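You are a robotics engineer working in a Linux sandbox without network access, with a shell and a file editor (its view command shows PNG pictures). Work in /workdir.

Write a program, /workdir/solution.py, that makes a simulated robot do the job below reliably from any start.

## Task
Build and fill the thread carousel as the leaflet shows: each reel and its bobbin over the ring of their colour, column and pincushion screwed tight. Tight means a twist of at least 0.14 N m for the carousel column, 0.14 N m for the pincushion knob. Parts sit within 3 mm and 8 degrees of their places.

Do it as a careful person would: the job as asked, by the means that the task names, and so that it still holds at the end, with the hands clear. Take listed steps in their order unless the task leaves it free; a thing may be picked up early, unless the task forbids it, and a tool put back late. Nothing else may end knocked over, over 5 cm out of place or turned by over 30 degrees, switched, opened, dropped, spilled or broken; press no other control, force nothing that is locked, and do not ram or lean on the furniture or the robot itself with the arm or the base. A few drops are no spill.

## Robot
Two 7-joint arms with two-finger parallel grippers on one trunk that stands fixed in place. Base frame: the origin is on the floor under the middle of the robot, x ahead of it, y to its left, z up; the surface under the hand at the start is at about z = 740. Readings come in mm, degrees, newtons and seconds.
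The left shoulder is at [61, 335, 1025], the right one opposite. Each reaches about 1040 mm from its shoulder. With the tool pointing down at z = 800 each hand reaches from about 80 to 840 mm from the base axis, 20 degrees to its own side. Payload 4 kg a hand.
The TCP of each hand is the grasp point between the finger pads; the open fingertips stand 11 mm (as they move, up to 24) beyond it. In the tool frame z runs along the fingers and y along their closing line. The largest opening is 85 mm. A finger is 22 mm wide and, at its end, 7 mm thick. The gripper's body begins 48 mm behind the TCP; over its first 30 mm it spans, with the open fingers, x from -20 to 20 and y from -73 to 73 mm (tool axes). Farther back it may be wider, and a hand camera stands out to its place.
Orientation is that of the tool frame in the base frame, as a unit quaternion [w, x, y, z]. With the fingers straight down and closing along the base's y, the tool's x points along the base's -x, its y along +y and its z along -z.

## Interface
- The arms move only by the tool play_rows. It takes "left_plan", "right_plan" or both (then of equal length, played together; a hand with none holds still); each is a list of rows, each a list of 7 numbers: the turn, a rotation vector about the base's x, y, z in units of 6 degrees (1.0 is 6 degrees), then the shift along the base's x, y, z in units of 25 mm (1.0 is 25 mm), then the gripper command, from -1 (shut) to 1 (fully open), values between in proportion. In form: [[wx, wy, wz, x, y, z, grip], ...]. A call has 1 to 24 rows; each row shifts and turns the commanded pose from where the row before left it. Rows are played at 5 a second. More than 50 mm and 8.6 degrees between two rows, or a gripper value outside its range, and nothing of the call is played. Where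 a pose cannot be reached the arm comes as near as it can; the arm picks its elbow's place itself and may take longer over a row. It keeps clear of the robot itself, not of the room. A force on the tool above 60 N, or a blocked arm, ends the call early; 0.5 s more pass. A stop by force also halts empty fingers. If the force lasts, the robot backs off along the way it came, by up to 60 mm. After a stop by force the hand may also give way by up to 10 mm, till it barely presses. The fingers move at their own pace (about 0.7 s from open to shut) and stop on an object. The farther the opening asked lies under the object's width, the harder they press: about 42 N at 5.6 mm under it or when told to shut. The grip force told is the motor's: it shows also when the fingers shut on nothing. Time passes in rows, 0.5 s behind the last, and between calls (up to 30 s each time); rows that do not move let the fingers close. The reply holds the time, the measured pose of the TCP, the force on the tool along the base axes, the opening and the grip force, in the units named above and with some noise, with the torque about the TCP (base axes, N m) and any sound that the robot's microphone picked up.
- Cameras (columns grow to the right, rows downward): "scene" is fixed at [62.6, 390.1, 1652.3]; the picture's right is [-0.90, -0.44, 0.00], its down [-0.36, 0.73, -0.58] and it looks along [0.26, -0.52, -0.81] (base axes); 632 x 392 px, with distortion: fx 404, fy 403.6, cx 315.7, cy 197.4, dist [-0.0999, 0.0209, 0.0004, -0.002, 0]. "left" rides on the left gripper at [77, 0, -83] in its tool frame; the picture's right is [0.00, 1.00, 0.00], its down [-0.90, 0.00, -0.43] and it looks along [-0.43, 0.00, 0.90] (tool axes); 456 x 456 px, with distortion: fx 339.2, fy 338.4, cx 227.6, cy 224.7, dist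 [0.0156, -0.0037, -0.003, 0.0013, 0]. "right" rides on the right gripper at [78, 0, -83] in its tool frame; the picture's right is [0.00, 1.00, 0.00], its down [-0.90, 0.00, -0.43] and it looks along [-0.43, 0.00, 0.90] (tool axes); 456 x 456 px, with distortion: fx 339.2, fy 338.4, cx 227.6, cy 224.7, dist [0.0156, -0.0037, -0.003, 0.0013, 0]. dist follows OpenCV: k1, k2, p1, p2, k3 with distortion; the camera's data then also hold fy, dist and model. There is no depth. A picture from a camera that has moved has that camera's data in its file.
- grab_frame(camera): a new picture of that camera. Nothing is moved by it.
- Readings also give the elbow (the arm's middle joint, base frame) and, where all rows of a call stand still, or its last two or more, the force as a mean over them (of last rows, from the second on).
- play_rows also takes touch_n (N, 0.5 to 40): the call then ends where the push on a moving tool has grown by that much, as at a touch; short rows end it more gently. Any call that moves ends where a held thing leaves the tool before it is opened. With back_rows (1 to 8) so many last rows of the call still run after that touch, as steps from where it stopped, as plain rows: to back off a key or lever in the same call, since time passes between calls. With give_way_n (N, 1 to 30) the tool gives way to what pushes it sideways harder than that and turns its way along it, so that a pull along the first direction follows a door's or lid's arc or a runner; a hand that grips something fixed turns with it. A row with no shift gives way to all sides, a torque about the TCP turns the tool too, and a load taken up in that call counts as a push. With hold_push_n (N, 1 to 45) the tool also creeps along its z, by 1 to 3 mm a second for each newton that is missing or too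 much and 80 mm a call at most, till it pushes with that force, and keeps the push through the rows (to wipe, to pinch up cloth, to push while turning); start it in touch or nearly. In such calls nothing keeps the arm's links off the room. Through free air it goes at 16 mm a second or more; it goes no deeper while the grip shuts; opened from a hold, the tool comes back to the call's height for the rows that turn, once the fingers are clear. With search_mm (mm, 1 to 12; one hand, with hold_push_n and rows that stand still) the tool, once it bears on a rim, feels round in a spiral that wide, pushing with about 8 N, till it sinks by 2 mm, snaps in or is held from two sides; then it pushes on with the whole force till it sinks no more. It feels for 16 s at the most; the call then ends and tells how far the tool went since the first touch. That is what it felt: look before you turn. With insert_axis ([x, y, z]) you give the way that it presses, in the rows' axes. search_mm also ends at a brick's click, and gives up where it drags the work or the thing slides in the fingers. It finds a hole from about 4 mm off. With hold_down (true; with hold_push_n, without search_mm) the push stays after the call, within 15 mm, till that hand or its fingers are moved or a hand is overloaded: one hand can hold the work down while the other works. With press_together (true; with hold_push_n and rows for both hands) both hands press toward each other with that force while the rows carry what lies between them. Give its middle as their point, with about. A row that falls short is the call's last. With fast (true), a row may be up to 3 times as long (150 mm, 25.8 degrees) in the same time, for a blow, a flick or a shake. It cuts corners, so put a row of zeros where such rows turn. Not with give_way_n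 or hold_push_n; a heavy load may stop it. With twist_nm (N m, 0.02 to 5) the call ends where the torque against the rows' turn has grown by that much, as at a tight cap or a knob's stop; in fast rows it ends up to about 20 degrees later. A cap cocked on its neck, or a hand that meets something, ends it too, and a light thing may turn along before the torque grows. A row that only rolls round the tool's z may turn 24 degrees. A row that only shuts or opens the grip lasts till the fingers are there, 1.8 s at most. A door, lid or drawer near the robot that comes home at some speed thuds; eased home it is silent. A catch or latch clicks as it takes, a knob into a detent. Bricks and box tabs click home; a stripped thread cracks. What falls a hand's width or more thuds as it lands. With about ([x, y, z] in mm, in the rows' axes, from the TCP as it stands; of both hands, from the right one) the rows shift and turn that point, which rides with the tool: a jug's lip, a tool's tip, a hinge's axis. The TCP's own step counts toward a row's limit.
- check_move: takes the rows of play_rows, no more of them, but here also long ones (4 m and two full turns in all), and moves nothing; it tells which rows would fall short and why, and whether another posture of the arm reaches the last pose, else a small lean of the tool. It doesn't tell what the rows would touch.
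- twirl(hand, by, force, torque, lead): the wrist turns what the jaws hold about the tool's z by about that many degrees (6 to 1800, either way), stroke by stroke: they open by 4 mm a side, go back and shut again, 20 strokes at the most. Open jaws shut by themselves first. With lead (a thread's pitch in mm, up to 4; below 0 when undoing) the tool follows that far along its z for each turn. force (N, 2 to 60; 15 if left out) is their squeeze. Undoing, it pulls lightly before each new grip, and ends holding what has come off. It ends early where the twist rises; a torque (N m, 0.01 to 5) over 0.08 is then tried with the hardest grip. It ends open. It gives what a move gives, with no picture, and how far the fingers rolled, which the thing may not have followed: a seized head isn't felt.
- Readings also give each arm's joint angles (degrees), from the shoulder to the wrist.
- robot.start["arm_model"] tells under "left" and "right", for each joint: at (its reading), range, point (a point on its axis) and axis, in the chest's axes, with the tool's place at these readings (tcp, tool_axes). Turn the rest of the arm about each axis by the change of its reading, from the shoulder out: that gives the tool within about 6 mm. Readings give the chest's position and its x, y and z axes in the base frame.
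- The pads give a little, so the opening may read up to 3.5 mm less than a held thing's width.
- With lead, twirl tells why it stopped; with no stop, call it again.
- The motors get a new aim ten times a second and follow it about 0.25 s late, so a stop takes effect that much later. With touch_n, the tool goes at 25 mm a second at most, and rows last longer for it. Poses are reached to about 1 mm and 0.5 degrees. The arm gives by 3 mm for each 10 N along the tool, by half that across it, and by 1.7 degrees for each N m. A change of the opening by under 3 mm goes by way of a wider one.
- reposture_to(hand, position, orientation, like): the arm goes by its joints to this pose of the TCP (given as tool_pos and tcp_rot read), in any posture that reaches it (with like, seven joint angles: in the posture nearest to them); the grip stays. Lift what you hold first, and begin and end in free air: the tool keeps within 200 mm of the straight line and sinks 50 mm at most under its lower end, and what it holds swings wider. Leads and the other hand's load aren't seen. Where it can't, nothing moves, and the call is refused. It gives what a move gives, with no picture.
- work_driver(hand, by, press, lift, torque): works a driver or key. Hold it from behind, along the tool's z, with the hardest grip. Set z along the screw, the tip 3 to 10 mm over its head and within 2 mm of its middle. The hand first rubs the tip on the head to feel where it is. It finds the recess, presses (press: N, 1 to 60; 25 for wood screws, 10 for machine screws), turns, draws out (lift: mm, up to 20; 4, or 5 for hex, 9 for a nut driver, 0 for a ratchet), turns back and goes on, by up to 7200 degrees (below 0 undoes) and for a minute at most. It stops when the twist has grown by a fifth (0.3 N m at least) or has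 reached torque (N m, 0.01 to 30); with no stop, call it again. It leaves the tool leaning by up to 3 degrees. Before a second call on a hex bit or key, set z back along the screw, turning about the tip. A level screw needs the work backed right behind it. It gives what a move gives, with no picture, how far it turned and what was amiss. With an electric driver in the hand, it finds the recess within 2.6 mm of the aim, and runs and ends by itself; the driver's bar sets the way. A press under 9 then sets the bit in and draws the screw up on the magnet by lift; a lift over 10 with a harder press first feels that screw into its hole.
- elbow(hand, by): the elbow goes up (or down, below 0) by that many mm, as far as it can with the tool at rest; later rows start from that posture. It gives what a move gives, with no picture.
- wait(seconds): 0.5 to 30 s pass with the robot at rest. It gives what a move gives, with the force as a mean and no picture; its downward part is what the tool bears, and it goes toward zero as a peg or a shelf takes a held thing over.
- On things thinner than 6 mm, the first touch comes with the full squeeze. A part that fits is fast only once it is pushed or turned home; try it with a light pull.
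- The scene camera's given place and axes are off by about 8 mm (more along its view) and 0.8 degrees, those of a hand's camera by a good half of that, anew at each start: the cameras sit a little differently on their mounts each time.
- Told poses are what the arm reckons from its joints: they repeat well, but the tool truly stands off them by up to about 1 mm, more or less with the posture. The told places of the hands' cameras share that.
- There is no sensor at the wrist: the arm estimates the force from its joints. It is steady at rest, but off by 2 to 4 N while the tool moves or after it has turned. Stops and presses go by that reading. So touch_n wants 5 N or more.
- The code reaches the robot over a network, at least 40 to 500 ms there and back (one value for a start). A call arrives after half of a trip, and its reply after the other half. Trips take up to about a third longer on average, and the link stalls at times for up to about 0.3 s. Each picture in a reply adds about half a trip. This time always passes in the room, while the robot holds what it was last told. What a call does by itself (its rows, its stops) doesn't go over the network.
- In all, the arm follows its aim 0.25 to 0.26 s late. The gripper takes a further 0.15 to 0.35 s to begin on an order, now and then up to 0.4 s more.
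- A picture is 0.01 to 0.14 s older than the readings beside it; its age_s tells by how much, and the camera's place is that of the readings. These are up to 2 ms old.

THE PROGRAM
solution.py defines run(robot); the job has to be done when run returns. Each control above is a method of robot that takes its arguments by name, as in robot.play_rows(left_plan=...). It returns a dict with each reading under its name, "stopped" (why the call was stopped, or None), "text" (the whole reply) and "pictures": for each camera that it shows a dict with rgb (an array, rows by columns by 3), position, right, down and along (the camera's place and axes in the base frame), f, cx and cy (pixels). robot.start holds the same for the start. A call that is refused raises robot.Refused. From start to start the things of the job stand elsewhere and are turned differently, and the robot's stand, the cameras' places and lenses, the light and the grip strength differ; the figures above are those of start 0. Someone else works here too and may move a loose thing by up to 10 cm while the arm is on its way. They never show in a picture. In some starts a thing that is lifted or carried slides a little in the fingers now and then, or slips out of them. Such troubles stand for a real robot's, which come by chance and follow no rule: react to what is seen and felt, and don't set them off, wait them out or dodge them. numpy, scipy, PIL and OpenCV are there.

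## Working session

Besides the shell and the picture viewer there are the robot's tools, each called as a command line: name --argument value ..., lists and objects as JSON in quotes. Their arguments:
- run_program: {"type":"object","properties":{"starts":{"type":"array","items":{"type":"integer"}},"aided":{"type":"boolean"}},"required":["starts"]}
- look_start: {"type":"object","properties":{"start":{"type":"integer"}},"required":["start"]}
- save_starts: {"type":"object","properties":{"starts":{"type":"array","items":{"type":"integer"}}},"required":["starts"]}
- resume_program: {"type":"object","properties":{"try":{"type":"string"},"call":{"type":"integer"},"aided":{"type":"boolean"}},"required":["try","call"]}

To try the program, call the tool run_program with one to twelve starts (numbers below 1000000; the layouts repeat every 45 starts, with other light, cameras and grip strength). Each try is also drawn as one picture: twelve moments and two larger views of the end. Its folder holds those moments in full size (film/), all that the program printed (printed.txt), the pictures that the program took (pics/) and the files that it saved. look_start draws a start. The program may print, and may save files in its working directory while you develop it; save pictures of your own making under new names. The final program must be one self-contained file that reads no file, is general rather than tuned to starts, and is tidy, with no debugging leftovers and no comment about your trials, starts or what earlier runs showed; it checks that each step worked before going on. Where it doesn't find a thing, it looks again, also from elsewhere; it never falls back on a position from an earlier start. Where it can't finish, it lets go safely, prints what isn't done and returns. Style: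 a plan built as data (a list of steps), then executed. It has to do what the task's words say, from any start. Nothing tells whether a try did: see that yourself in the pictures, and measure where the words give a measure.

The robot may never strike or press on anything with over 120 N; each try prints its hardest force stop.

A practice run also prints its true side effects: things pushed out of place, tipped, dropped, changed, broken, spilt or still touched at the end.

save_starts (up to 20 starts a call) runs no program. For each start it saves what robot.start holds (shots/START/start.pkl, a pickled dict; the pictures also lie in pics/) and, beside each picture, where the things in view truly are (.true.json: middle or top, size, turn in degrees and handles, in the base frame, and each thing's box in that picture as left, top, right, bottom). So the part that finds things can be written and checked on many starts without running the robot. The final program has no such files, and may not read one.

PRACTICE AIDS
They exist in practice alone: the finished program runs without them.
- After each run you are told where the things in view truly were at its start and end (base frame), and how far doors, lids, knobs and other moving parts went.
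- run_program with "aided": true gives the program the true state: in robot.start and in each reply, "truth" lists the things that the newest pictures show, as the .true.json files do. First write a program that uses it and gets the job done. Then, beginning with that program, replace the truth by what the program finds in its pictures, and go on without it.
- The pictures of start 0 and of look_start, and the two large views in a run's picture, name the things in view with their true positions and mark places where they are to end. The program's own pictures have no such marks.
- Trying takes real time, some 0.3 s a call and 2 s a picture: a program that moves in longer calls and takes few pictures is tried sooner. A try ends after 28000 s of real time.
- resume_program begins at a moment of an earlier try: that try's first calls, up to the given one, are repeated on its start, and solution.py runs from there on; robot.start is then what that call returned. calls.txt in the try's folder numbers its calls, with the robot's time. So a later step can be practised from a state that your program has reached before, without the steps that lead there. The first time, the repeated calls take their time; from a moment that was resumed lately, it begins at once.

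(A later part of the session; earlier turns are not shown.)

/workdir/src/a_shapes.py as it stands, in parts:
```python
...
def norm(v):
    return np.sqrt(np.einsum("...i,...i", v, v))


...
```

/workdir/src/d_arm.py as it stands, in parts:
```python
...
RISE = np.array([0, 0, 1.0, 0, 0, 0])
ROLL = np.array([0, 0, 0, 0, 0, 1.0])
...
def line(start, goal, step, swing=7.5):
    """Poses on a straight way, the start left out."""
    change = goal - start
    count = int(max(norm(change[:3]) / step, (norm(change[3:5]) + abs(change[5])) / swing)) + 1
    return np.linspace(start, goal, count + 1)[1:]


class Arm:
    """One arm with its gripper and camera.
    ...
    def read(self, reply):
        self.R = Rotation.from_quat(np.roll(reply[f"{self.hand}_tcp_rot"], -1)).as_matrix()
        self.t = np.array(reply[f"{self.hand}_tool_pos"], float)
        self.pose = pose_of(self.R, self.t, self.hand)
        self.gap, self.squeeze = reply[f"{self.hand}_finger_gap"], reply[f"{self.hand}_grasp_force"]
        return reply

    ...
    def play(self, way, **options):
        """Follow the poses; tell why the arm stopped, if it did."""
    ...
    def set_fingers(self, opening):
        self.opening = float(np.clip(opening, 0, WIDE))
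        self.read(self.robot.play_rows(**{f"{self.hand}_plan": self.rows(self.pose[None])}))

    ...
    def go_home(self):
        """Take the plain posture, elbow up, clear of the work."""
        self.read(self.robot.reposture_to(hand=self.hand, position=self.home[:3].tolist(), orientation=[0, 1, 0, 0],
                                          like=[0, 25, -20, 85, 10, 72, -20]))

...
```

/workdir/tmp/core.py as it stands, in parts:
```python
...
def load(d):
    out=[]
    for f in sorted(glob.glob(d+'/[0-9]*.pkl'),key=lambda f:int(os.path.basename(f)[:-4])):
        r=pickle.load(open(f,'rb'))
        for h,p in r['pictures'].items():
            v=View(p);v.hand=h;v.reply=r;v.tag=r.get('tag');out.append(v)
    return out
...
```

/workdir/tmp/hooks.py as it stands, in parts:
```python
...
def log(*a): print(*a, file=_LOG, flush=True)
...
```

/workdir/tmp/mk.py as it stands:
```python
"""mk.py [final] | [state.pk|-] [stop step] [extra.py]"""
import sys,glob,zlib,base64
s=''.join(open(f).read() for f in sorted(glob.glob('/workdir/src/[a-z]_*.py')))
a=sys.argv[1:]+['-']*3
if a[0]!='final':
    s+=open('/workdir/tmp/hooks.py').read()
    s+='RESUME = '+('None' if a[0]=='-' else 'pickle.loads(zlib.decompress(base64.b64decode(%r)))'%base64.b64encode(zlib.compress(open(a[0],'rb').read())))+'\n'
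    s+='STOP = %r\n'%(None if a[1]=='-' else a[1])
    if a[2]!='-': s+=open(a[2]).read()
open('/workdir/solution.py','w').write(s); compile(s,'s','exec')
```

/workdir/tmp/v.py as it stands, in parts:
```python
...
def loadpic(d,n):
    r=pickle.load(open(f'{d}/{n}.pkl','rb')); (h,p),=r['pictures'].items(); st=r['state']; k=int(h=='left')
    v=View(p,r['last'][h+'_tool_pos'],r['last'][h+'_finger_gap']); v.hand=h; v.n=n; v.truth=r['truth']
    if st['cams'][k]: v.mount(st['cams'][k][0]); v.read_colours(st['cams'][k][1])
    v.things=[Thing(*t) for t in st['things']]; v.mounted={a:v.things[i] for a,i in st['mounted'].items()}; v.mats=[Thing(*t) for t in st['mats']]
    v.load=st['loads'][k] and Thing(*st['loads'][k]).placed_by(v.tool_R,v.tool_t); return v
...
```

View /workdir/tmp/a.png

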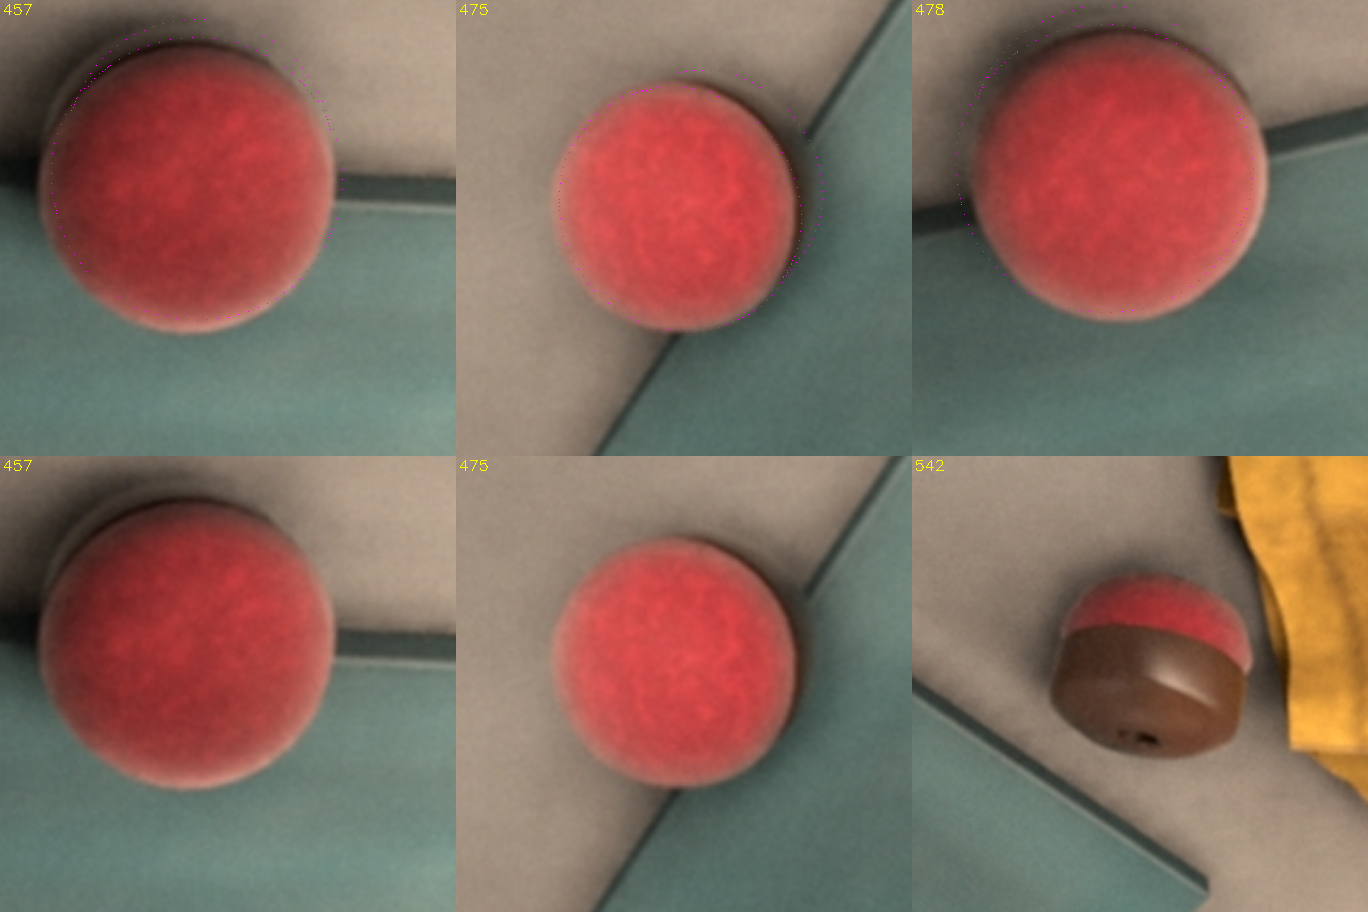

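```bash
cd /workdir/runs; grep -n -B8 -A12 'g [0-9.]* 0\.[0-9] stopped.*left the tool' 019_start2/log.txt 021_start9/log.txt | grep -v choose | cut -c1-220 | head -60; cd ..; cat > tmp/t9.py <<'E'
"""true in-hand pose against the nominal one at the grip, and true peg tops against the estimate"""
import sys; args=sys.argv[1:]
exec(open('/workdir/tmp/v.py').read().split("if __name__")[0])
import re
KEY={'large tier': 'large', 'small tier': 'small', 'reel': 'cotton reel', 'bobbin': 'steel bobbin'}
for d in args:
    L=open(d+'/log.txt').read().split('\n'); out=[]; first=False
    for l in L:
        if l.startswith('  grip'): first=True
        m=re.match(r'  check_load \(\(([v\d, ]+)\)',l)
        if not m or not first: continue
        first=False
        v=loadpic(d,int(re.findall(r'\d+',m[1])[-1])); t=v.load
        c=[x for x in v.truth if KEY.get(t.kind,t.kind) in x['name'] and 'centre' in x and norm(np.array(x['centre'])-t.middle)<25]
        if c: out.append('%s %s t%d'%(t.kind[:3],((c[0]['centre']-t.middle)@v.tool_R).round(1),c[0]['tilt']))
    print(d,' | '.join(out))
E
python3 tmp/t9.py runs/019_* runs/021_*; python3 -c "
import pickle
r=pickle.load(open('runs/021_start2/285.pkl','rb'))
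for x in r['truth']: print(x)"
```

```text
019_start2/log.txt-93-  update (<large tier [472.5 261.9 749.1] tilt 0.0 s 1.08>, large tier, (v85, v88), 5) -> None  cpu 1.1
019_start2/log.txt-95-    #89 157s play_ l  n1 [472.2, 262.3, 824.6] F [-1.8, -2.7, -0.6] Tz 0.01 g 40.0 0.1  
019_start2/log.txt-96-    #90 158s play_ l  n2 [473.2, 262.0, 810.8] F [-1.7, -0.5, -2.4] Tz -0.07 g 40.0 0.1  
019_start2/log.txt-97-    #91 160s play_ l {'touch_n': 7} n5 [472.5, 261.4, 788.6] F [1.1, 0.8, 0.1] Tz 0.12 g 40.0 0.0  
019_start2/log.txt-98-    #92 162s play_ l  n1 [472.6, 261.5, 788.9] F [1.5, 0.3, 0.4] Tz 0.19 g 32.0 23.0  
019_start2/log.txt-99-  grip (<large tier [472.5 261.9 749.1] tilt 0.0 s 1.08>, [left cost 0.2 pick [472.5 261.9 789.4  -0.   -0.    0. ] 0.0 place [569.8  18.  804.9   0.   -0.   -0. ] 0.0]) -> None <large tier [-0.1  0
019_start2/log.txt-100-    #93 163s play_ l {'touch_n': 14} n5 [472.3, 261.7, 809.7] F [-0.1, -1.9, -2.0] Tz -0.08 g 32.0 22.5  
019_start2/log.txt:101:    #95 166s play_ l  n11 [515.0, 148.6, 862.6] F [0.3, -3.2, 0.7] Tz -0.03 g 26.4 0.0 stopped in row 8 (left hand): the held thing left the tool 
019_start2/log.txt-102-    #96 166s play_ l  n1 [515.4, 151.6, 863.2] F [-0.6, -1.8, 0.5] Tz -0.02 g 26.4 0.0  
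019_start2/log.txt-103-    #97 168s play_ l  n1 [515.4, 151.6, 863.2] F [-0.8, -1.9, 0.7] Tz -0.02 g 40.4 0.1  
019_start2/log.txt-104-    #98 169s play_ l  n5 [515.5, 151.5, 903.6] F [-2.3, -1.1, 2.0] Tz -0.21 g 40.4 0.0  
019_start2/log.txt-105-    #99 172s play_ l  n10 [329.8, 502.9, 1039.1] F [-0.1, -0.6, 1.6] Tz -0.02 g 40.4 0.1  
019_start2/log.txt-106-    #100 177s repos l  n0 [329.9, 502.5, 1039.8] F [-0.6, -0.8, 0.9] Tz 0.0 g 40.4 0.0  
019_start2/log.txt-107-  recover (<large tier [515.3 151.6 823.4] tilt 0.1 s 1.08>) -> None  cpu 0.0
019_start2/log.txt-108-    #102 181s play_ l  n13 [514.6, 111.8, 915.2] F [-1.8, -1.9, 0.0] Tz -0.14 g 40.4 0.0  
019_start2/log.txt-109-    #103 182s play_ l  n1 [514.4, 112.1, 915.5] F [-2.0, -1.8, 0.0] Tz -0.11 g 85.2 0.0  
019_start2/log.txt-110-    #106 187s play_ l  n19 [541.4, 181.1, 915.6] F [0.7, -1.3, 0.4] Tz -0.2 g 85.2 0.1  
019_start2/log.txt-111-  search (<large tier [471.5 260.5 749.1] tilt 0.0 s 1.00>, large tier) -> None  cpu 2.7
019_start2/log.txt-113-    #109 192s play_ l  n6 [569.3, 9.7, 868.7] F [-0.5, -1.1, 3.3] Tz -0.05 g 85.2 0.0  
--
021_start9/log.txt-47-  update (<washer [482.   97.6 740. ] tilt 0.0 s 0.94>, washer, (v39, v42), 5) -> None  ERR [0.  1.6 0.3] tilt 0/0 cpu 0.1
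021_start9/log.txt-49-    #43 86s play_ l  n1 [481.7, 97.6, 791.5] F [2.1, -3.6, -0.1] Tz 0.26 g 40.5 0.2  
021_start9/log.txt-50-    #44 88s play_ l  n2 [482.4, 98.3, 776.3] F [1.7, -3.3, -0.8] Tz 0.17 g 40.5 0.1  
021_start9/log.txt-51-    #45 90s play_ l {'touch_n': 7} n3 [481.3, 96.1, 764.4] F [0.7, -0.3, -0.4] Tz 0.05 g 40.5 0.1  
021_start9/log.txt-52-    #46 91s play_ l  n1 [481.3, 96.1, 764.4] F [0.6, -0.4, -0.3] Tz 0.04 g 31.3 23.8  
021_start9/log.txt-53-  grip (<washer [482.   97.6 740. ] tilt 0.0 s 0.94>, [left cost 0.4 pick [482.   97.6 764.3   0.   -0.  -60. ] 0.0 place [630.4  95.4 784.3   0.   -0.  -60. ] 0.1]) -> None <washer [-0.9  0.  24.4]
021_start9/log.txt-54-    #47 92s play_ l {'touch_n': 14} n5 [481.0, 95.7, 784.5] F [0.1, 0.9, -0.5] Tz 0.01 g 31.3 23.7  
021_start9/log.txt:55:    #49 94s play_ l  n8 [595.6, 96.3, 859.1] F [-0.1, 1.1, 1.8] Tz -0.07 g 18.4 0.1 stopped in row 8 (left hand): the held thing left the tool 
021_start9/log.txt-56-    #50 95s play_ l  n1 [594.4, 95.4, 858.1] F [0.1, 0.5, 1.0] Tz -0.03 g 18.4 0.1  
021_start9/log.txt-57-    #51 96s play_ l  n1 [594.4, 95.4, 858.1] F [0.1, 0.4, 1.1] Tz -0.01 g 40.5 0.1  
021_start9/log.txt-58-    #52 98s play_ l  n5 [594.2, 95.1, 898.6] F [-0.2, 0.0, 0.6] Tz -0.02 g 40.5 0.0  
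021_start9/log.txt-59-    #53 102s play_ l  n13 [330.9, 501.9, 1040.4] F [-0.2, 0.1, 0.7] Tz 0.02 g 40.5 0.1  
021_start9/log.txt-60-    #54 108s repos l  n0 [329.7, 502.8, 1039.9] F [0.3, 1.2, 0.6] Tz -0.01 g 40.5 0.1  
021_start9/log.txt-61-  recover (<washer [593.5  95.8 833.7] tilt 0.1 s 0.94>) -> None  cpu 0.0
021_start9/log.txt-62-    #56 111s play_ l  n13 [591.3, 56.0, 915.2] F [-1.2, 1.7, 1.8] Tz -0.07 g 40.5 0.0  
021_start9/log.txt-63-    #57 113s play_ l  n1 [591.4, 56.3, 915.2] F [-0.8, 1.9, 1.7] Tz -0.09 g 85.2 0.1  
021_start9/log.txt-64-    #60 117s play_ l  n19 [619.9, 123.2, 915.3] F [-0.1, -0.8, 1.0] Tz 0.08 g 85.2 0.2  
021_start9/log.txt-65-  search (<washer [512.7  98.4 740. ] tilt 0.0 s 0.95>, washer) -> None  cpu 0.6
021_start9/log.txt-67-    #63 121s play_ l  n10 [507.6, 101.4, 809.2] F [0.6, -0.6, 1.1] Tz 0.03 g 85.2 0.0  
runs/019_start2 
runs/019_start3 
runs/019_start7 
runs/019_start9 
runs/021_start2 was [ 0.1 -1.1  0.2] t0 | lar [-0.2  0.4 -0. ] t0 | peg [ 0.  -0.2 -0.7] t0 | peg [-0.   0.5 -0.2] t0 | peg [-0.6  0.   0.3] t0 | peg [0.1 0.5 0.1] t0 | peg [-1.4 -0.1  2.9] t0 | ree [-0.1  0.2 -0. ] t1 | ree [ 0.9  0.9 -0.4] t2 | ree [ 1.3 -0.1 -0.2] t179 | ree [ 0.1  1.  -0.1] t0 | ree [ 0.1 -0.2  0.5] t1 | bob [ 0.8 -0.4  0. ] t0 | bob [ 0.2 -0.3 -0.2] t0 | bob [-0.3  0.1 -0.1] t0 | bob [ 0.2 -0.6 -0.5] t0 | sma [0.  0.3 0. ] t0
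runs/021_start3 was [-0.3  0.4 -0.9] t2 | lar [-0.  -0.1  0.4] t1 | peg [ 0.4 -0.3 -0.1] t0 | peg [ 0.2  0.2 -1. ] t1 | peg [1.4 0.6 0. ] t0 | peg [ 0.5 -0.1 -1.1] t0 | ree [0.4 0.1 1.8] t0 | ree [ 0.9 -0.3 -1. ] t0 | ree [ 0.3 -0.2 -0.8] t0 | ree [ 0.1 -0.2 -0.6] t0 | bob [ 0.4  0.2 -0.2] t0 | bob [ 0.2  0.4 -0.5] t0 | bob [-0.  -0.2 -1.8] t0 | bob [-1.2 -0.4  0. ] t0 | sma [ 0.8  0.1 -1.7] t1
runs/021_start9 was [ 0.9  0.9 -0.5] t1 | lar [-0.3 -0.2 -1.4] t1 | peg [ 1.1  0.7 -0.8] t0 | peg [1.  0.2 0.2] t0 | peg [ 0.9  0.2 -0.2] t0 | peg [0.6 0.2 0.7] t0 | ree [1.  0.1 0.5] t0 | ree [ 1.1  0.7 -0.1] t0
{'name': 'carousel foot', 'centre': [569.0, 18.0, 774.0], 'size': [150.0, 150.0, 68.0], 'yaw': 105.0, 'tilt': 0, 'foot_top_z': [740.0, 808.0]}
{'name': 'nylon bearing washer', 'centre': [570.0, 18.0, 762.0], 'size': [32.0, 32.0, 5.0], 'yaw': -12.0, 'tilt': 0, 'foot_top_z': [760.0, 765.0]}
{'name': 'large carousel tier', 'centre': [570.0, 18.0, 780.0], 'size': [164.0, 164.0, 30.0], 'yaw': -94.0, 'tilt': 0, 'foot_top_z': [765.0, 795.0]}
{'name': 'wooden reel peg', 'centre': [567.0, -46.0, 810.0], 'size': [6.0, 6.0, 84.0], 'yaw': -111.0, 'tilt': 5, 'foot_top_z': [768.0, 852.0]}
{'name': 'cotton reel', 'centre': [734.0, -88.0, 767.0], 'size': [30.0, 30.0, 54.0], 'yaw': -64.0, 'tilt': 0, 'foot_top_z': [740.0, 794.0]}
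{'name': 'steel bobbin', 'centre': [582.0, -423.0, 746.0], 'size': [20.0, 20.0, 12.0], 'yaw': -36.0, 'tilt': 0, 'foot_top_z': [740.0, 751.0]}
{'name': 'wooden reel peg', 'centre': [632.0, 14.0, 810.0], 'size': [6.0, 6.0, 84.0], 'yaw': -97.0, 'tilt': 0, 'foot_top_z': [768.0, 852.0]}
{'name': 'cotton reel', 'centre': [719.0, 67.0, 767.0], 'size': [30.0, 30.0, 54.0], 'yaw': 20.0, 'tilt': 0, 'foot_top_z': [740.0, 794.0]}
{'name': 'steel bobbin', 'centre': [382.0, -128.0, 746.0], 'size': [20.0, 20.0, 12.0], 'yaw': -130.0, 'tilt': 0, 'foot_top_z': [740.0, 751.0]}
{'name': 'wooden reel peg', 'centre': [574.0, 80.0, 810.0], 'size': [6.0, 6.0, 84.0], 'yaw': -98.0, 'tilt': 0, 'foot_top_z': [768.0, 852.0]}
{'name': 'cotton reel', 'centre': [565.0, -44.0, 925.0], 'size': [30.0, 30.0, 54.0], 'yaw': 155.0, 'tilt': 1, 'foot_top_z': [898.0, 952.0]}
{'name': 'steel bobbin', 'centre': [630.0, 157.0, 755.0], 'size': [20.0, 20.0, 12.0], 'yaw': 34.0, 'tilt': 0, 'foot_top_z': [749.0, 760.0]}
{'name': 'wooden reel peg', 'centre': [508.0, 23.0, 810.0], 'size': [6.0, 6.0, 84.0], 'yaw': -89.0, 'tilt': 0, 'foot_top_z': [768.0, 852.0]}
{'name': 'cotton reel', 'centre': [502.0, -391.0, 755.0], 'size': [30.0, 30.0, 54.0], 'yaw': -179.0, 'tilt': 90, 'foot_top_z': [737.0, 772.0]}
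{'name': 'steel bobbin', 'centre': [726.0, -402.0, 746.0], 'size': [20.0, 20.0, 12.0], 'yaw': -115.0, 'tilt': 0, 'foot_top_z': [740.0, 751.0]}
{'name': 'china thimble', 'centre': [362.0, -180.0, 752.0], 'size': [20.0, 19.0, 25.0], 'yaw': 176.0, 'tilt': 0, 'foot_top_z': [740.0, 765.0]}
```

```bash
cd /workdir/runs; sed -n '146,160p' 021_start2/log.txt | cut -c1-230; grep -hE '^  insert' 019_*/log.txt 021_*/log.txt | sed 's/  insert (//; s/ cpu.*//' | awk '{printf "%s; ", $0} END {print ""}' | sed 's/) -> True off//g; s/right, /r /g; s/left, /l /g'; grep -c search_mm 019_*/log.txt 021_*/log.txt; cd ..; python3 tmp/v.py runs/021_start2 132:110:228:100 135:110:228:100 285:110:228:110
```

```text
  grip (<peg [ 659.5 -133.5  749.1] tilt 0.3 s 1.11>, [right cost 0.3 pick [ 659.5 -133.1  830.4   -0.3   -0.    60. ] 0.1 place [571.4 -43.5 849.    0.   -0.   60. ] 0.0]) -> None <peg [ 0.2 -0.  80.4] tilt 179.9 s 1.11> cpu 0.0
    #129 349s play_ r {'touch_n': 14} n5 [658.8, -133.2, 850.1] F [-0.6, -1.5, -0.9] Tz -0.1 g 5.6 36.2  
    #131 353s play_ r  n12 [571.8, -43.7, 879.4] F [-0.5, -0.8, 0.0] Tz -0.08 g 5.6 36.5  
    #134 356s play_ r  n12 [572.0, -43.3, 879.7] F [-1.1, 0.6, -1.0] Tz -0.13 g 5.6 36.2  
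  check_load ((v132, v135)) -> None <peg [-0.3 -0.  80.5] tilt 179.9 s 0.67>[ -0.   -0.1 -57.3] ERR [-0.1 -0.5 -0.8] tilt 0/0 cpu 0.1
  follow_carousel ((v132, v135), green peg) -> True <large tier [569.9  18.2 764.6] tilt 0.3 s 0.93>[-0.  -0.3] spin -88.7 cpu 0.1
    #136 358s play_ r  n2 [571.2, -44.3, 865.7] F [1.6, 0.6, -0.8] Tz -0.04 g 5.6 36.6  
    #137 359s play_ r {'touch_n': 6} n5 [572.2, -42.9, 857.1] F [-1.2, -1.0, 2.6] Tz -0.06 g 5.6 36.4 stopped in row 4 (right hand): TOUCH 
    #138 362s play_ r {'hold_push_n': 8, 'insert_axis': [0, 0, -1]} n10 [572.0, -43.3, 856.7] F [-0.3, -1.5, 7.4] Tz -0.13 g 5.6 36.4  
    #139 366s play_ r {'hold_push_n': 8, 'insert_axis': [0, 0, -1], 'search_mm': 4} n10 [571.3, -45.5, 846.1] F [-2.5, 0.4, 2.5] Tz 0.01 g 5.2 37.2 stopped in row 10 (right hand): it sank and bears again, or is held from two sides
  insert (right, green peg) -> True off [-0.4 -2.  -2.1] cpu 0.0
    #140 368s play_ r  n1 [571.3, -45.7, 844.9] F [-0.2, -1.4, 1.9] Tz 0.12 g 14.0 0.0  
    #141 369s play_ r  n6 [571.3, -45.8, 896.9] F [-1.4, -0.8, -1.5] Tz -0.08 g 14.0 0.0  
  follow_carousel ((v142), green peg) -> True <large tier [569.9  18.5 764.6] tilt 0.3 s 0.93>[-0.  -0.3] spin -87.8 cpu 0.1
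  is_seated (right, <peg [572.3 -43.4 767.7] tilt 3.6 s 0.74>, green peg) -> True  ERR [ 0.4  0.1 -0.3] tilt 4/4 cpu 0.6
l washer [ 0.2 -0.1 -0.5]; l large tier [0.1 0.5 0.3]; l column [-0.2 -0.3  5.1]; r green peg [-0.3 -0.3 -2.1]; r blue peg [-0.1  0.9 -1.6]; r red peg [ 0.2  0.2 -1.7]; r yellow peg [ 0.1 -0.9 -1.4]; r green reel [ 1.  -0.6 -1.9]; l blue reel [-0.2  0.5 -1. ]; r red reel [ 1.1 -0.4 -1.6]; l yellow reel [ 0.5  0.7 -1.4]; l green bobbin [-0.3  0.2 -1. ]; r washer [-0.2 -0.  -0.3]; l large tier [0.4 0.5 0.6]; l column [-0.5 -0.2  4.6]; r green peg [-0.7 -0.9  3.2]; r washer [ 0.2 -0.   2. ]; l large tier [0.3 0.1 0.3]; l column [ 0.3 -0.   4. ]; r green peg [-0.2 -0.2 -1.4]; r blue peg [-0.   0.7 -1.8]; r red peg [ 1.   1.  -2.2]; r yellow peg [ 0.5  0.7 -1.4]; l green reel [-0.1  0.3 -1.1]; r blue reel [-0.3  0.3 -1.5]; r red reel [ 0.   0.1 -1.5]; r yellow reel [-0.5  1.  -1.3]; r green bobbin [ 0.1  0.4 -1.2]; l blue bobbin [ 0.2  0.6 -1. ]; r red bobbin [ 0.3 -0.1 -1.9]; l yellow bobbin [ 0.7 -0.3 -0.9]; l small tier [ 0.2 -0.2 -1.1]; l knob [-0.1  0.9  6.9]; l first thimble [-0.1 -0.2  0.3]; r second thimble [ 0.2  0.9 -0.1]; r third thimble [ 0.6 -0.2  0.2]; l washer [-0.2  0.2 -0.3]; l large tier [-0.3 -0.   0.7]; l column [-0.8 -0.6  3.8]; l green peg [ 0.3  0.  -2.1]; r blue peg [ 0.4 -0.7 -2.8]; r red peg [ 1.2  0.  -3.1]; r yellow peg [ 0.   0.2 -1.4]; l green reel [ 1.2 -1.  -1.4]; r blue reel [-0.3  0.1 -1.6]; r red reel [ 0.5 -1.3 -1.5]; l yellow reel [-1.1 -1.1 -1.1]; l green bobbin [-0.7  0.2 -1.3]; r blue bobbin [ 0.1  0.5 -0.1]; r red bobbin [ 0.4 -0.1 -1.1]; l yellow bobbin [ 0.2  0.1 -2.4]; l small tier [-0.   0.1 -1.3]; l knob [-0.2 -0.6  4.9]; r washer [-0.4 -0.5 -0.4]; l large tier [0.4 0.2 0.1]; l column [ 1.2 -0.2  4.8]; r green peg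 [-0.4 -2.  -2.1]; r blue peg [-0.3  0.  -1.5]; r red peg [ 0.  -0.1 -1.9]; r yellow peg) -> False off [ 1.3  1.2 12.8]; r yellow peg) -> False off [ 1.5  0.9 12.1]; r yellow peg [0.6 0.7 0.5]; r green reel) -> False off [ 3.6 -8.1 67.5]; r green reel [ 5.  -1.3 -0.1]; l blue reel [-0.7 -1.7  0. ]; r red reel [-0.6  0.8 -1.3]; l yellow reel [-0.1 -0.6 -1.1]; l green bobbin [ 0.2 -0.3 -1.1]; r blue bobbin [-0.   0.1 -1.2]; r red bobbin [-0.2 -0.2 -1. ]; l yellow bobbin [-0.  -0.1 -1.2]; l small tier [ 0.2 -0.1 -0.2]; l knob [-0.6 -0.6  7.5]; l first thimble [ 0.2 -1.   0.5]; r second thimble [0.3 0.2 0.4]; l third thimble [-0.6 -0.5  0.4]; r washer [-0.1 -0.8  0.4]; l large tier [-0.3 -0.5 -0.4]; l column [-0.6 -0.4  4.7]; r green peg [ 0.2 -0.1 -2.2]; r blue peg [ 0.1 -0.3 -1.9]; r red peg [ 0.5 -0.5 -1.9]; r yellow peg [ 0.4 -0.2 -2.2]; r green reel [-1.   0.  -0.8]; l blue reel [ 0.5  0.  -1. ]; l red reel [ 0.2  0.4 -0.8]; r yellow reel [-0.9  0.1 -1.4]; r green bobbin [ 1.1 -0.4 -1.2]; r blue bobbin [ 0.1 -0.4 -1.6]; l red bobbin) -> False off [ 1.3 -0.3 14.1]; l red bobbin [ 0.   0.4 -1.5]; r yellow bobbin) -> False off [ 1.3  2.3 16.4]; r yellow bobbin [-0.8  1.1 -1.1]; l small tier [-0.2  0.2 -0.9]; l washer [-0.2 -0.5  0.1]; l large tier [-0.1 -0.4  0.9]; l column [-1.3 -0.1  3.7]; l green peg [ 0.5 -0.5 -2.6]; r blue peg [-0.5 -0.6 -2.3]; r red peg [ 0.9 -0.2 -2.3]; r yellow peg [-0.1  0.3 -1.9]; l green reel [-0.5 -1.  -1.1]; r blue reel [ 0.5 -0.4 -1.6]; 
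019_start2/log.txt:0
019_start3/log.txt:1
019_start7/log.txt:0
019_start9/log.txt:0
021_start2/log.txt:5
021_start3/log.txt:2
021_start9/log.txt:0
```

View /workdir/tmp/a.png

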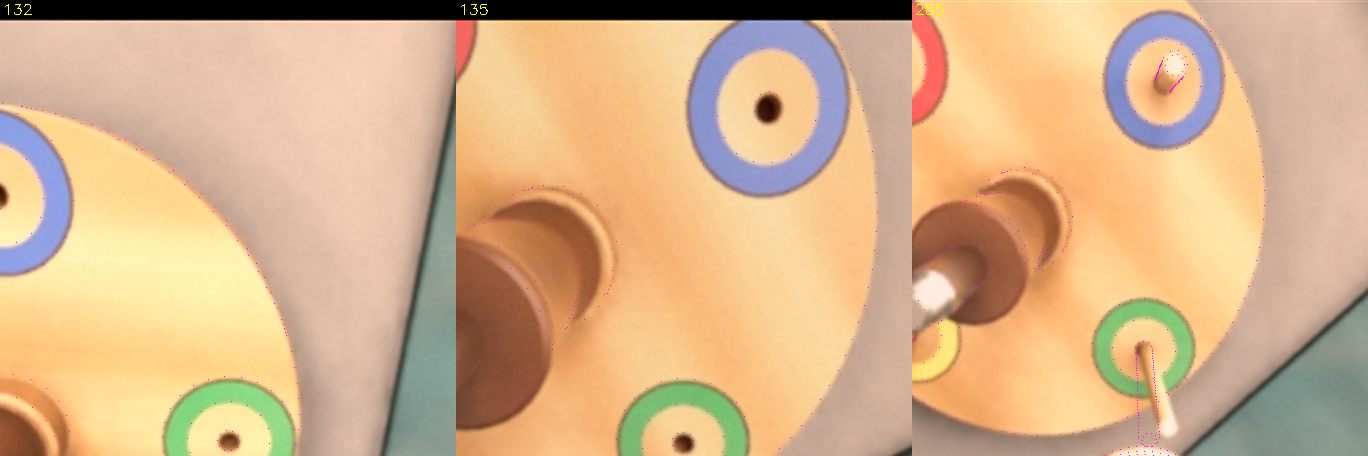

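```bash
cd /workdir/runs; sed -n '130,140p' 021_start2/calls.txt | cut -c1-200; grep -o 'the comm[^]]*\]' -r 0*/printed.txt 0*/log.txt | head -5; python3 - <<'E'
import pickle
r=pickle.load(open('/workdir/shots/0/start.pkl','rb')) if __import__('os').path.exists('/workdir/shots/0/start.pkl') else None
print(r and list(r.keys())); print(r and r['text'][:1500])
E
ls; grep -l 'comm' 0*/*.txt | head
```

```text
130 349.6 s check_move
131 352.6 s play_rows
132 352.7 s grab_frame
133 353.0 s check_move
134 356.1 s play_rows
135 356.2 s grab_frame
136 357.6 s play_rows
137 359.1 s play_rows
138 361.8 s play_rows
139 366.3 s play_rows
140 367.5 s play_rows
008_start0/log.txt:the commanded pose now lies on the row's line, as far along as the tool got ["stopped in row 1 (left hand): the force on the tool changed by as much as was asked; the commanded pose now lies on the row's line, as far along as the tool got"]
008_start0/log.txt:the commanded pose now lies on the row's line, as far along as the tool got ["stopped in row 1 (left hand): the force on the tool changed by as much as was asked; the commanded pose now lies on the row's line, as far along as the tool got"]
008_start0/log.txt:the commanded pose now lies on the row's line, as far along as the tool got ["stopped in row 1 (left hand): the force on the tool changed by as much as was asked; the commanded pose now lies on the row's line, as far along as the tool got"]
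008_start0/log.txt:the commanded pose now lies on the row's line, as far along as the tool got ["stopped in row 1 (left hand): the force on the tool changed by as much as was asked; the commanded pose now lies on the row's line, as far along as the tool got"]
008_start0/log.txt:the commanded pose now lies on the row's line, as far along as the tool got ["stopped in row 1 (left hand): the force on the tool changed by as much as was asked; the commanded pose now lies on the row's line, as far along as the tool got"]
['stopped', 'text', 'time_s', 'left_tool_pos', 'left_tcp_rot', 'left_force', 'left_ft_torque', 'left_finger_gap', 'left_grasp_force', 'left_joint angles', 'left_elbow', 'right_tool_pos', 'right_tcp_rot', 'right_force', 'right_ft_torque', 'right_finger_gap', 'right_grasp_force', 'right_joint angles', 'right_elbow', 'chest position', 'chest axes', 'pictures', 'arm_model']
time_s: 0.0
left_tool_pos: [531.2, 116.6, 996.7]
left_tcp_rot: [0.001, -0.001, 1.0, 0.001]
left_force: [0.0, 0.0, 0.0]
left_ft_torque: [0.0, 0.0, 0.0]
left_finger_gap: 85.3
left_grasp_force: 0.1
left_joint angles: [5.8, 34.5, -33.5, 73.5, 18.8, 77.3, 141.3]
left_elbow: [294.9, 313.0, 1373.1]
right_tool_pos: [533.7, -416.5, 1007.5]
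right_tcp_rot: [0.0, -0.003, 1.0, -0.001]
right_force: [0.0, 0.0, 0.0]
right_ft_torque: [0.0, 0.0, 0.0]
right_finger_gap: 85.3
right_grasp_force: 0.0
right_joint angles: [22.7, 32.2, 55.9, 82.4, -26.6, 79.3, -145.8]
right_elbow: [273.8, -249.0, 1378.0]
chest position: [-0.1, 0.1, 1024.9]
chest axes: [[1.0, 0.0004, 0.0], [-0.0004, 1.0, 0.0], [0.0, 0.0, 1.0]]
002_start1
005_start0
006_start45
006_start46
006_start47
006_start48
006_start49
006_start50
006_start51
006_start52
006_start53
006_start54
006_start55
006_start56
007_start0
008_start0
009_start87
009_start90
010_start141
010_start142
010_start144
010_start147
010_start149
010_start152
010_start163
010_start166
010_start169
010_start170
010_start172
010_start175
011_start0
012_start0
013_start0
014_start0
015_start0
016_start0
017_start0
018_start0
019_start2
019_start3
019_start7
019_start9
020_start9
021_start2
021_start3
021_start9
008_start0/log.txt
013_start0/log.txt
```

```bash
cd /workdir; cat > tmp/x2.py <<'E'
def run(robot):
    arm = Arm(robot, 'right'); Arm(robot, 'left').go_home(); arm.go_home()
    rng = np.random.default_rng(0)
    cmd = [arm.pose.copy()]
    def go(goal, step, tag, extra=0, **o):
        start = arm.pose.copy(); way = line(start, goal, step)
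        if extra: way = np.vstack([way] + [goal] * extra)
        arm.play(way, **o); cmd[0] = cmd[0] + goal - start
        log(tag, 'err', (arm.pose - goal).round(2), 'vs cmd', (arm.pose - cmd[0]).round(2))
    def still(tag):
        p = arm.pose.copy(); arm.set_fingers(85); log('   still', 'moved', (arm.pose - p).round(2), 'vs cmd', (arm.pose - cmd[0]).round(2))
    for k in range(9):
        P = np.array([rng.uniform(420, 600), rng.uniform(-100, 50), 950, 0, 0, rng.uniform(-30, 60)])
        go(P + 50 * ROLL, 30, 'far  ')
        go(P, 30, 'roll ', extra=2 * (k % 3 == 2))
        if k % 3 == 1: still('')
        go(P - 15 * RISE, 10, 'down ', extra=2 * (k % 3 == 2))
        if k % 3 == 1: still('')
        go(P - 24 * RISE, 5, 'touch', touch_n=6)
        still(''); still('')
        log('')
E
python3 tmp/mk.py - - tmp/x2.py
```

```text
(no output)
```

run_program --starts '[0]' --aided true

```text
start 0: the program ran to its end; ended at 96 s after 62 calls; force stops 0; side effects: none; picture: runs/022_start0/film.png
truly, at the start (base frame, mm): carousel foot middle [404.0, -57.0, 774.0], turned -179.0 degrees; nylon bearing washer middle [245.0, -86.0, 742.0], turned 61.0 degrees; large carousel tier middle [291.0, 152.0, 764.0], turned 22.0 degrees; small carousel tier middle [523.0, 255.0, 765.0], turned 169.0 degrees; wooden reel peg middle [509.0, -233.0, 791.0], turned -90.0 degrees; cotton reel middle [327.0, -501.0, 767.0], turned -86.0 degrees; steel bobbin middle [477.0, -320.0, 755.0], turned 92.0 degrees; wooden reel peg middle [509.0, -293.0, 791.0], turned -90.0 degrees; cotton reel middle [294.0, -226.0, 776.0], turned 126.0 degrees; steel bobbin middle [474.0, -373.0, 755.0], turned -62.0 degrees; wooden reel peg middle [509.0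, -353.0, 791.0], turned -90.0 degrees; cotton reel middle [228.0, -459.0, 767.0], turned 48.0 degrees; steel bobbin middle [571.0, 3.0, 746.0], turned -107.0 degrees; wooden reel peg middle [509.0, -413.0, 791.0], turned -90.0 degrees; cotton reel middle [443.0, -172.0, 767.0], turned 51.0 degrees; steel bobbin middle [470.0, -241.0, 755.0], turned -88.0 degrees
truly, at the end (base frame, mm): carousel foot middle [404.0, -57.0, 774.0], turned -179.0 degrees; nylon bearing washer middle [245.0, -86.0, 742.0], turned 61.0 degrees; small carousel tier middle [523.0, 255.0, 765.0], turned 169.0 degrees; wooden reel peg middle [509.0, -233.0, 791.0], turned -90.0 degrees; cotton reel middle [327.0, -501.0, 767.0], turned -86.0 degrees; steel bobbin middle [477.0, -320.0, 755.0], turned 92.0 degrees; wooden reel peg middle [509.0, -293.0, 791.0], turned -90.0 degrees; cotton reel middle [294.0, -226.0, 776.0], turned 126.0 degrees; steel bobbin middle [474.0, -373.0, 755.0], turned -62.0 degrees; wooden reel peg middle [509.0, -353.0, 791.0], turned -90.0 degrees; cotton reel middle [228.0, -459.0, 767.0], turned 48.0 degrees; steel bobbin middle [571.0, 3.0, 746.0], turned -107.0 degrees; wooden reel peg middle [509.0, -413.0, 791.0], turned -90.0 degrees; cotton reel middle [443.0, -172.0, 767.0], turned 51.0 degrees; steel bobbin middle [470.0, -241.0, 755.0], turned -88.0 degrees; china thimble middle [297.0, -103.0, 752.0], turned 139.0 degrees
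```

```bash
cd /workdir; cat runs/022_start0/log.txt
```

```text
far   err [-0.5  1.2  0.5 -0.3 -0.1  0.2] vs cmd [-0.5  1.2  0.5 -0.3 -0.1  0.2]
roll  err [-0.3 -0.6 -1.   0.1  0.2  0.2] vs cmd [-0.8  0.7 -0.5 -0.3  0.1  0.4]
down  err [ 1.1 -0.3  0.3  0.2 -0.3 -0.2] vs cmd [ 0.2  0.4 -0.2 -0.1 -0.1  0.2]
touch err [-0.6  0.  -0.3 -0.5 -0.  -0.2] vs cmd [-0.3  0.4 -0.5 -0.6 -0.1  0.1]
   still moved [ 0.1  0.1  0.3  0.   0.  -0. ] vs cmd [-0.2  0.5 -0.2 -0.6 -0.1  0.1]
   still moved [0. 0. 0. 0. 0. 0.] vs cmd [-0.2  0.5 -0.2 -0.6 -0.1  0.1]

far   err [-0.7 -0.3 -0.5 -0.   0.2  0.3] vs cmd [-0.9  0.2 -0.7 -0.6  0.   0.4]
roll  err [ 0.7 -0.7  0.1  0.1  0.3 -0. ] vs cmd [-0.2 -0.5 -0.6 -0.5  0.3  0.4]
   still moved [-0.1  0.2 -0.1 -0.  -0.   0.2] vs cmd [-0.3 -0.2 -0.7 -0.5  0.3  0.6]
down  err [-0.9  0.4 -0.2 -0.3  0.1  0.2] vs cmd [-1.1  0.2 -0.9 -0.8  0.4  0.7]
   still moved [ 0.2 -0.1  0.5 -0.   0.  -0.1] vs cmd [-0.9  0.1 -0.4 -0.8  0.4  0.6]
touch err [ 0.2 -0.7  0.1 -0.1 -0.4 -0.3] vs cmd [-0.7 -0.6 -0.3 -0.9  0.   0.3]
   still moved [ 0.   0.   0.2  0.1 -0.1  0. ] vs cmd [-0.7 -0.6 -0.1 -0.7 -0.   0.3]
   still moved [-0.1  0.   0.   0.   0.  -0. ] vs cmd [-0.8 -0.6 -0.1 -0.7 -0.   0.3]

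far   err [ 0.8 -0.2 -0.2  0.4  0.3  0.3] vs cmd [-0.  -0.9 -0.3 -0.3  0.2  0.6]
roll  err [-0.7  0.3 -0.6 -0.4  0.3 -0.3] vs cmd [-0.7 -0.6 -0.9 -0.7  0.5  0.3]
down  err [-0.4 -0.7 -0.1  0.3  0.1  0.3] vs cmd [-1.1 -1.3 -1.  -0.4  0.6  0.6]
touch err [-0.1  0.3  0.2 -0.2 -0.1 -0.3] vs cmd [-1.2 -1.  -0.8 -0.6  0.4  0.3]
   still moved [ 0.1 -0.1  0.   0.1 -0.1 -0. ] vs cmd [-1.1 -1.1 -0.8 -0.5  0.3  0.3]
   still moved [ 0.1  0.   0.   0.   0.  -0. ] vs cmd [-1.  -1.1 -0.8 -0.5  0.3  0.3]

far   err [ 0.5  1.1 -0.1 -0.2  0.3  0.3] vs cmd [-0.5 -0.  -0.9 -0.6  0.7  0.6]
roll  err [-0.8 -0.4  0.3 -0.1  0.  -0.4] vs cmd [-1.3 -0.4 -0.6 -0.8  0.7  0.2]
down  err [ 0.3 -1.  -0.7 -0.2  0.1 -0.1] vs cmd [-1.  -1.4 -1.3 -1.   0.7  0. ]
touch err [-0.   0.3  0.1  0.1 -0.2  0.3] vs cmd [-1.  -1.  -1.2 -0.9  0.5  0.3]
   still moved [0.1 0.1 0.  0.  0.  0. ] vs cmd [-0.9 -0.9 -1.2 -0.9  0.5  0.3]
   still moved [ 0.   0.   0.1  0.1 -0.1 -0. ] vs cmd [-0.9 -0.9 -1.1 -0.8  0.3  0.3]

far   err [-0.7 -0.2  0.4 -0.3 -0.3  0.2] vs cmd [-1.7 -1.2 -0.7 -1.2  0.   0.6]
roll  err [ 0.3 -0.1  0.2  0.2  0.2 -0.3] vs cmd [-1.4 -1.3 -0.5 -1.   0.2  0.3]
   still moved [-0.1  0.  -0.4 -0.   0.   0.1] vs cmd [-1.5 -1.3 -0.9 -1.   0.2  0.4]
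down  err [ 0.3  0.1 -0.3  0.   0.2 -0.1] vs cmd [-1.2 -1.3 -1.2 -0.9  0.5  0.3]
   still moved [ 0.1  0.1  0.3  0.1 -0.1  0. ] vs cmd [-1.1 -1.2 -0.9 -0.8  0.4  0.3]
touch err [-0.2 -0.4  0.  -0.1 -0.4 -0. ] vs cmd [-1.4 -1.6 -0.9 -0.9  0.   0.2]
   still moved [0.  0.2 0.2 0.  0.  0. ] vs cmd [-1.4 -1.4 -0.7 -0.9  0.   0.2]
   still moved [0. 0. 0. 0. 0. 0.] vs cmd [-1.4 -1.4 -0.7 -0.9  0.   0.2]

far   err [-0.2  0.   0.5 -0.2  0.   0.1] vs cmd [-1.6 -1.4 -0.2 -1.1  0.   0.3]
roll  err [ 0.5  0.1 -0.3  0.3  0.1 -0.1] vs cmd [-1.1 -1.2 -0.5 -0.7  0.1  0.2]
down  err [-0.5 -0.5 -0.9 -0.2 -0.1 -0.1] vs cmd [-1.6 -1.7 -1.4 -0.9 -0.1  0.1]
touch err [-0.   0.1  0.2  0.2  0.   0.3] vs cmd [-1.6 -1.6 -1.2 -0.7 -0.   0.4]
   still moved [ 0.7 -0.3  0.7 -0.1 -0.   0. ] vs cmd [-0.9 -1.9 -0.5 -0.8 -0.   0.4]
   still moved [-0.1  0.   0.1  0.   0.   0. ] vs cmd [-1.1 -1.9 -0.4 -0.8 -0.   0.4]

far   err [-0.3  0.5 -0.4  0.2 -0.2 -0.1] vs cmd [-1.4 -1.4 -0.8 -0.7 -0.2  0.3]
roll  err [-0.7 -0.2  0.5  0.4  0.2  0.1] vs cmd [-2.  -1.6 -0.3 -0.3  0.   0.4]
down  err [ 0.1 -0.3 -0.6 -0.2  0.1  0.3] vs cmd [-1.9 -1.9 -0.9 -0.5  0.1  0.7]
touch err [-0.7  0.3 -0.2 -0.2  0.1 -0.2] vs cmd [-2.5 -1.6 -1.1 -0.7  0.1  0.5]
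   still moved [ 0.6 -0.1  0.5  0.1 -0.   0. ] vs cmd [-1.9 -1.7 -0.6 -0.6  0.1  0.5]
   still moved [0. 0. 0. 0. 0. 0.] vs cmd [-1.9 -1.7 -0.6 -0.6  0.1  0.5]

far   err [ 0.1  0.3  0.1  0.2 -0.3 -0.2] vs cmd [-1.8 -1.4 -0.5 -0.4 -0.2  0.3]
roll  err [0.1 0.6 0.  0.2 0.3 0.1] vs cmd [-1.7 -0.8 -0.5 -0.2  0.1  0.4]
   still moved [ 0.  -0.1  0.  -0.   0.   0.1] vs cmd [-1.7 -0.9 -0.5 -0.2  0.1  0.5]
down  err [-0.3  0.3  0.1 -0.1  0.1 -0.1] vs cmd [-1.9 -0.6 -0.4 -0.3  0.2  0.4]
   still moved [ 0.3 -0.6  0.4  0.   0.  -0.1] vs cmd [-1.6 -1.2  0.  -0.3  0.2  0.3]
touch err [-0.4 -0.4 -0.5 -0.2  0.1 -0.2] vs cmd [-2.  -1.6 -0.5 -0.6  0.2  0.1]
   still moved [0.2 0.1 0.5 0.1 0.  0. ] vs cmd [-1.8 -1.5  0.  -0.5  0.3  0.1]
   still moved [0. 0. 0. 0. 0. 0.] vs cmd [-1.8 -1.5  0.  -0.5  0.3  0.1]

far   err [0.8 0.2 0.3 0.1 0.2 0.2] vs cmd [-1.  -1.2  0.3 -0.4  0.5  0.3]
roll  err [-0.4  0.5  0.  -0.2 -0.1  0.1] vs cmd [-1.4 -0.8  0.3 -0.6  0.3  0.4]
down  err [ 0.2 -0.3 -0.9  0.3  0.2  0.1] vs cmd [-1.1 -1.1 -0.6 -0.3  0.5  0.6]
touch err [ 0.   0.2  0.5 -0.2 -0.1 -0.3] vs cmd [-1.1 -0.9 -0.1 -0.5  0.4  0.2]
   still moved [ 0.2 -0.3  0.   0.   0.   0. ] vs cmd [-0.9 -1.2 -0.1 -0.5  0.4  0.2]
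   still moved [0.  0.  0.1 0.  0.  0. ] vs cmd [-0.9 -1.2  0.  -0.5  0.4  0.2]
```

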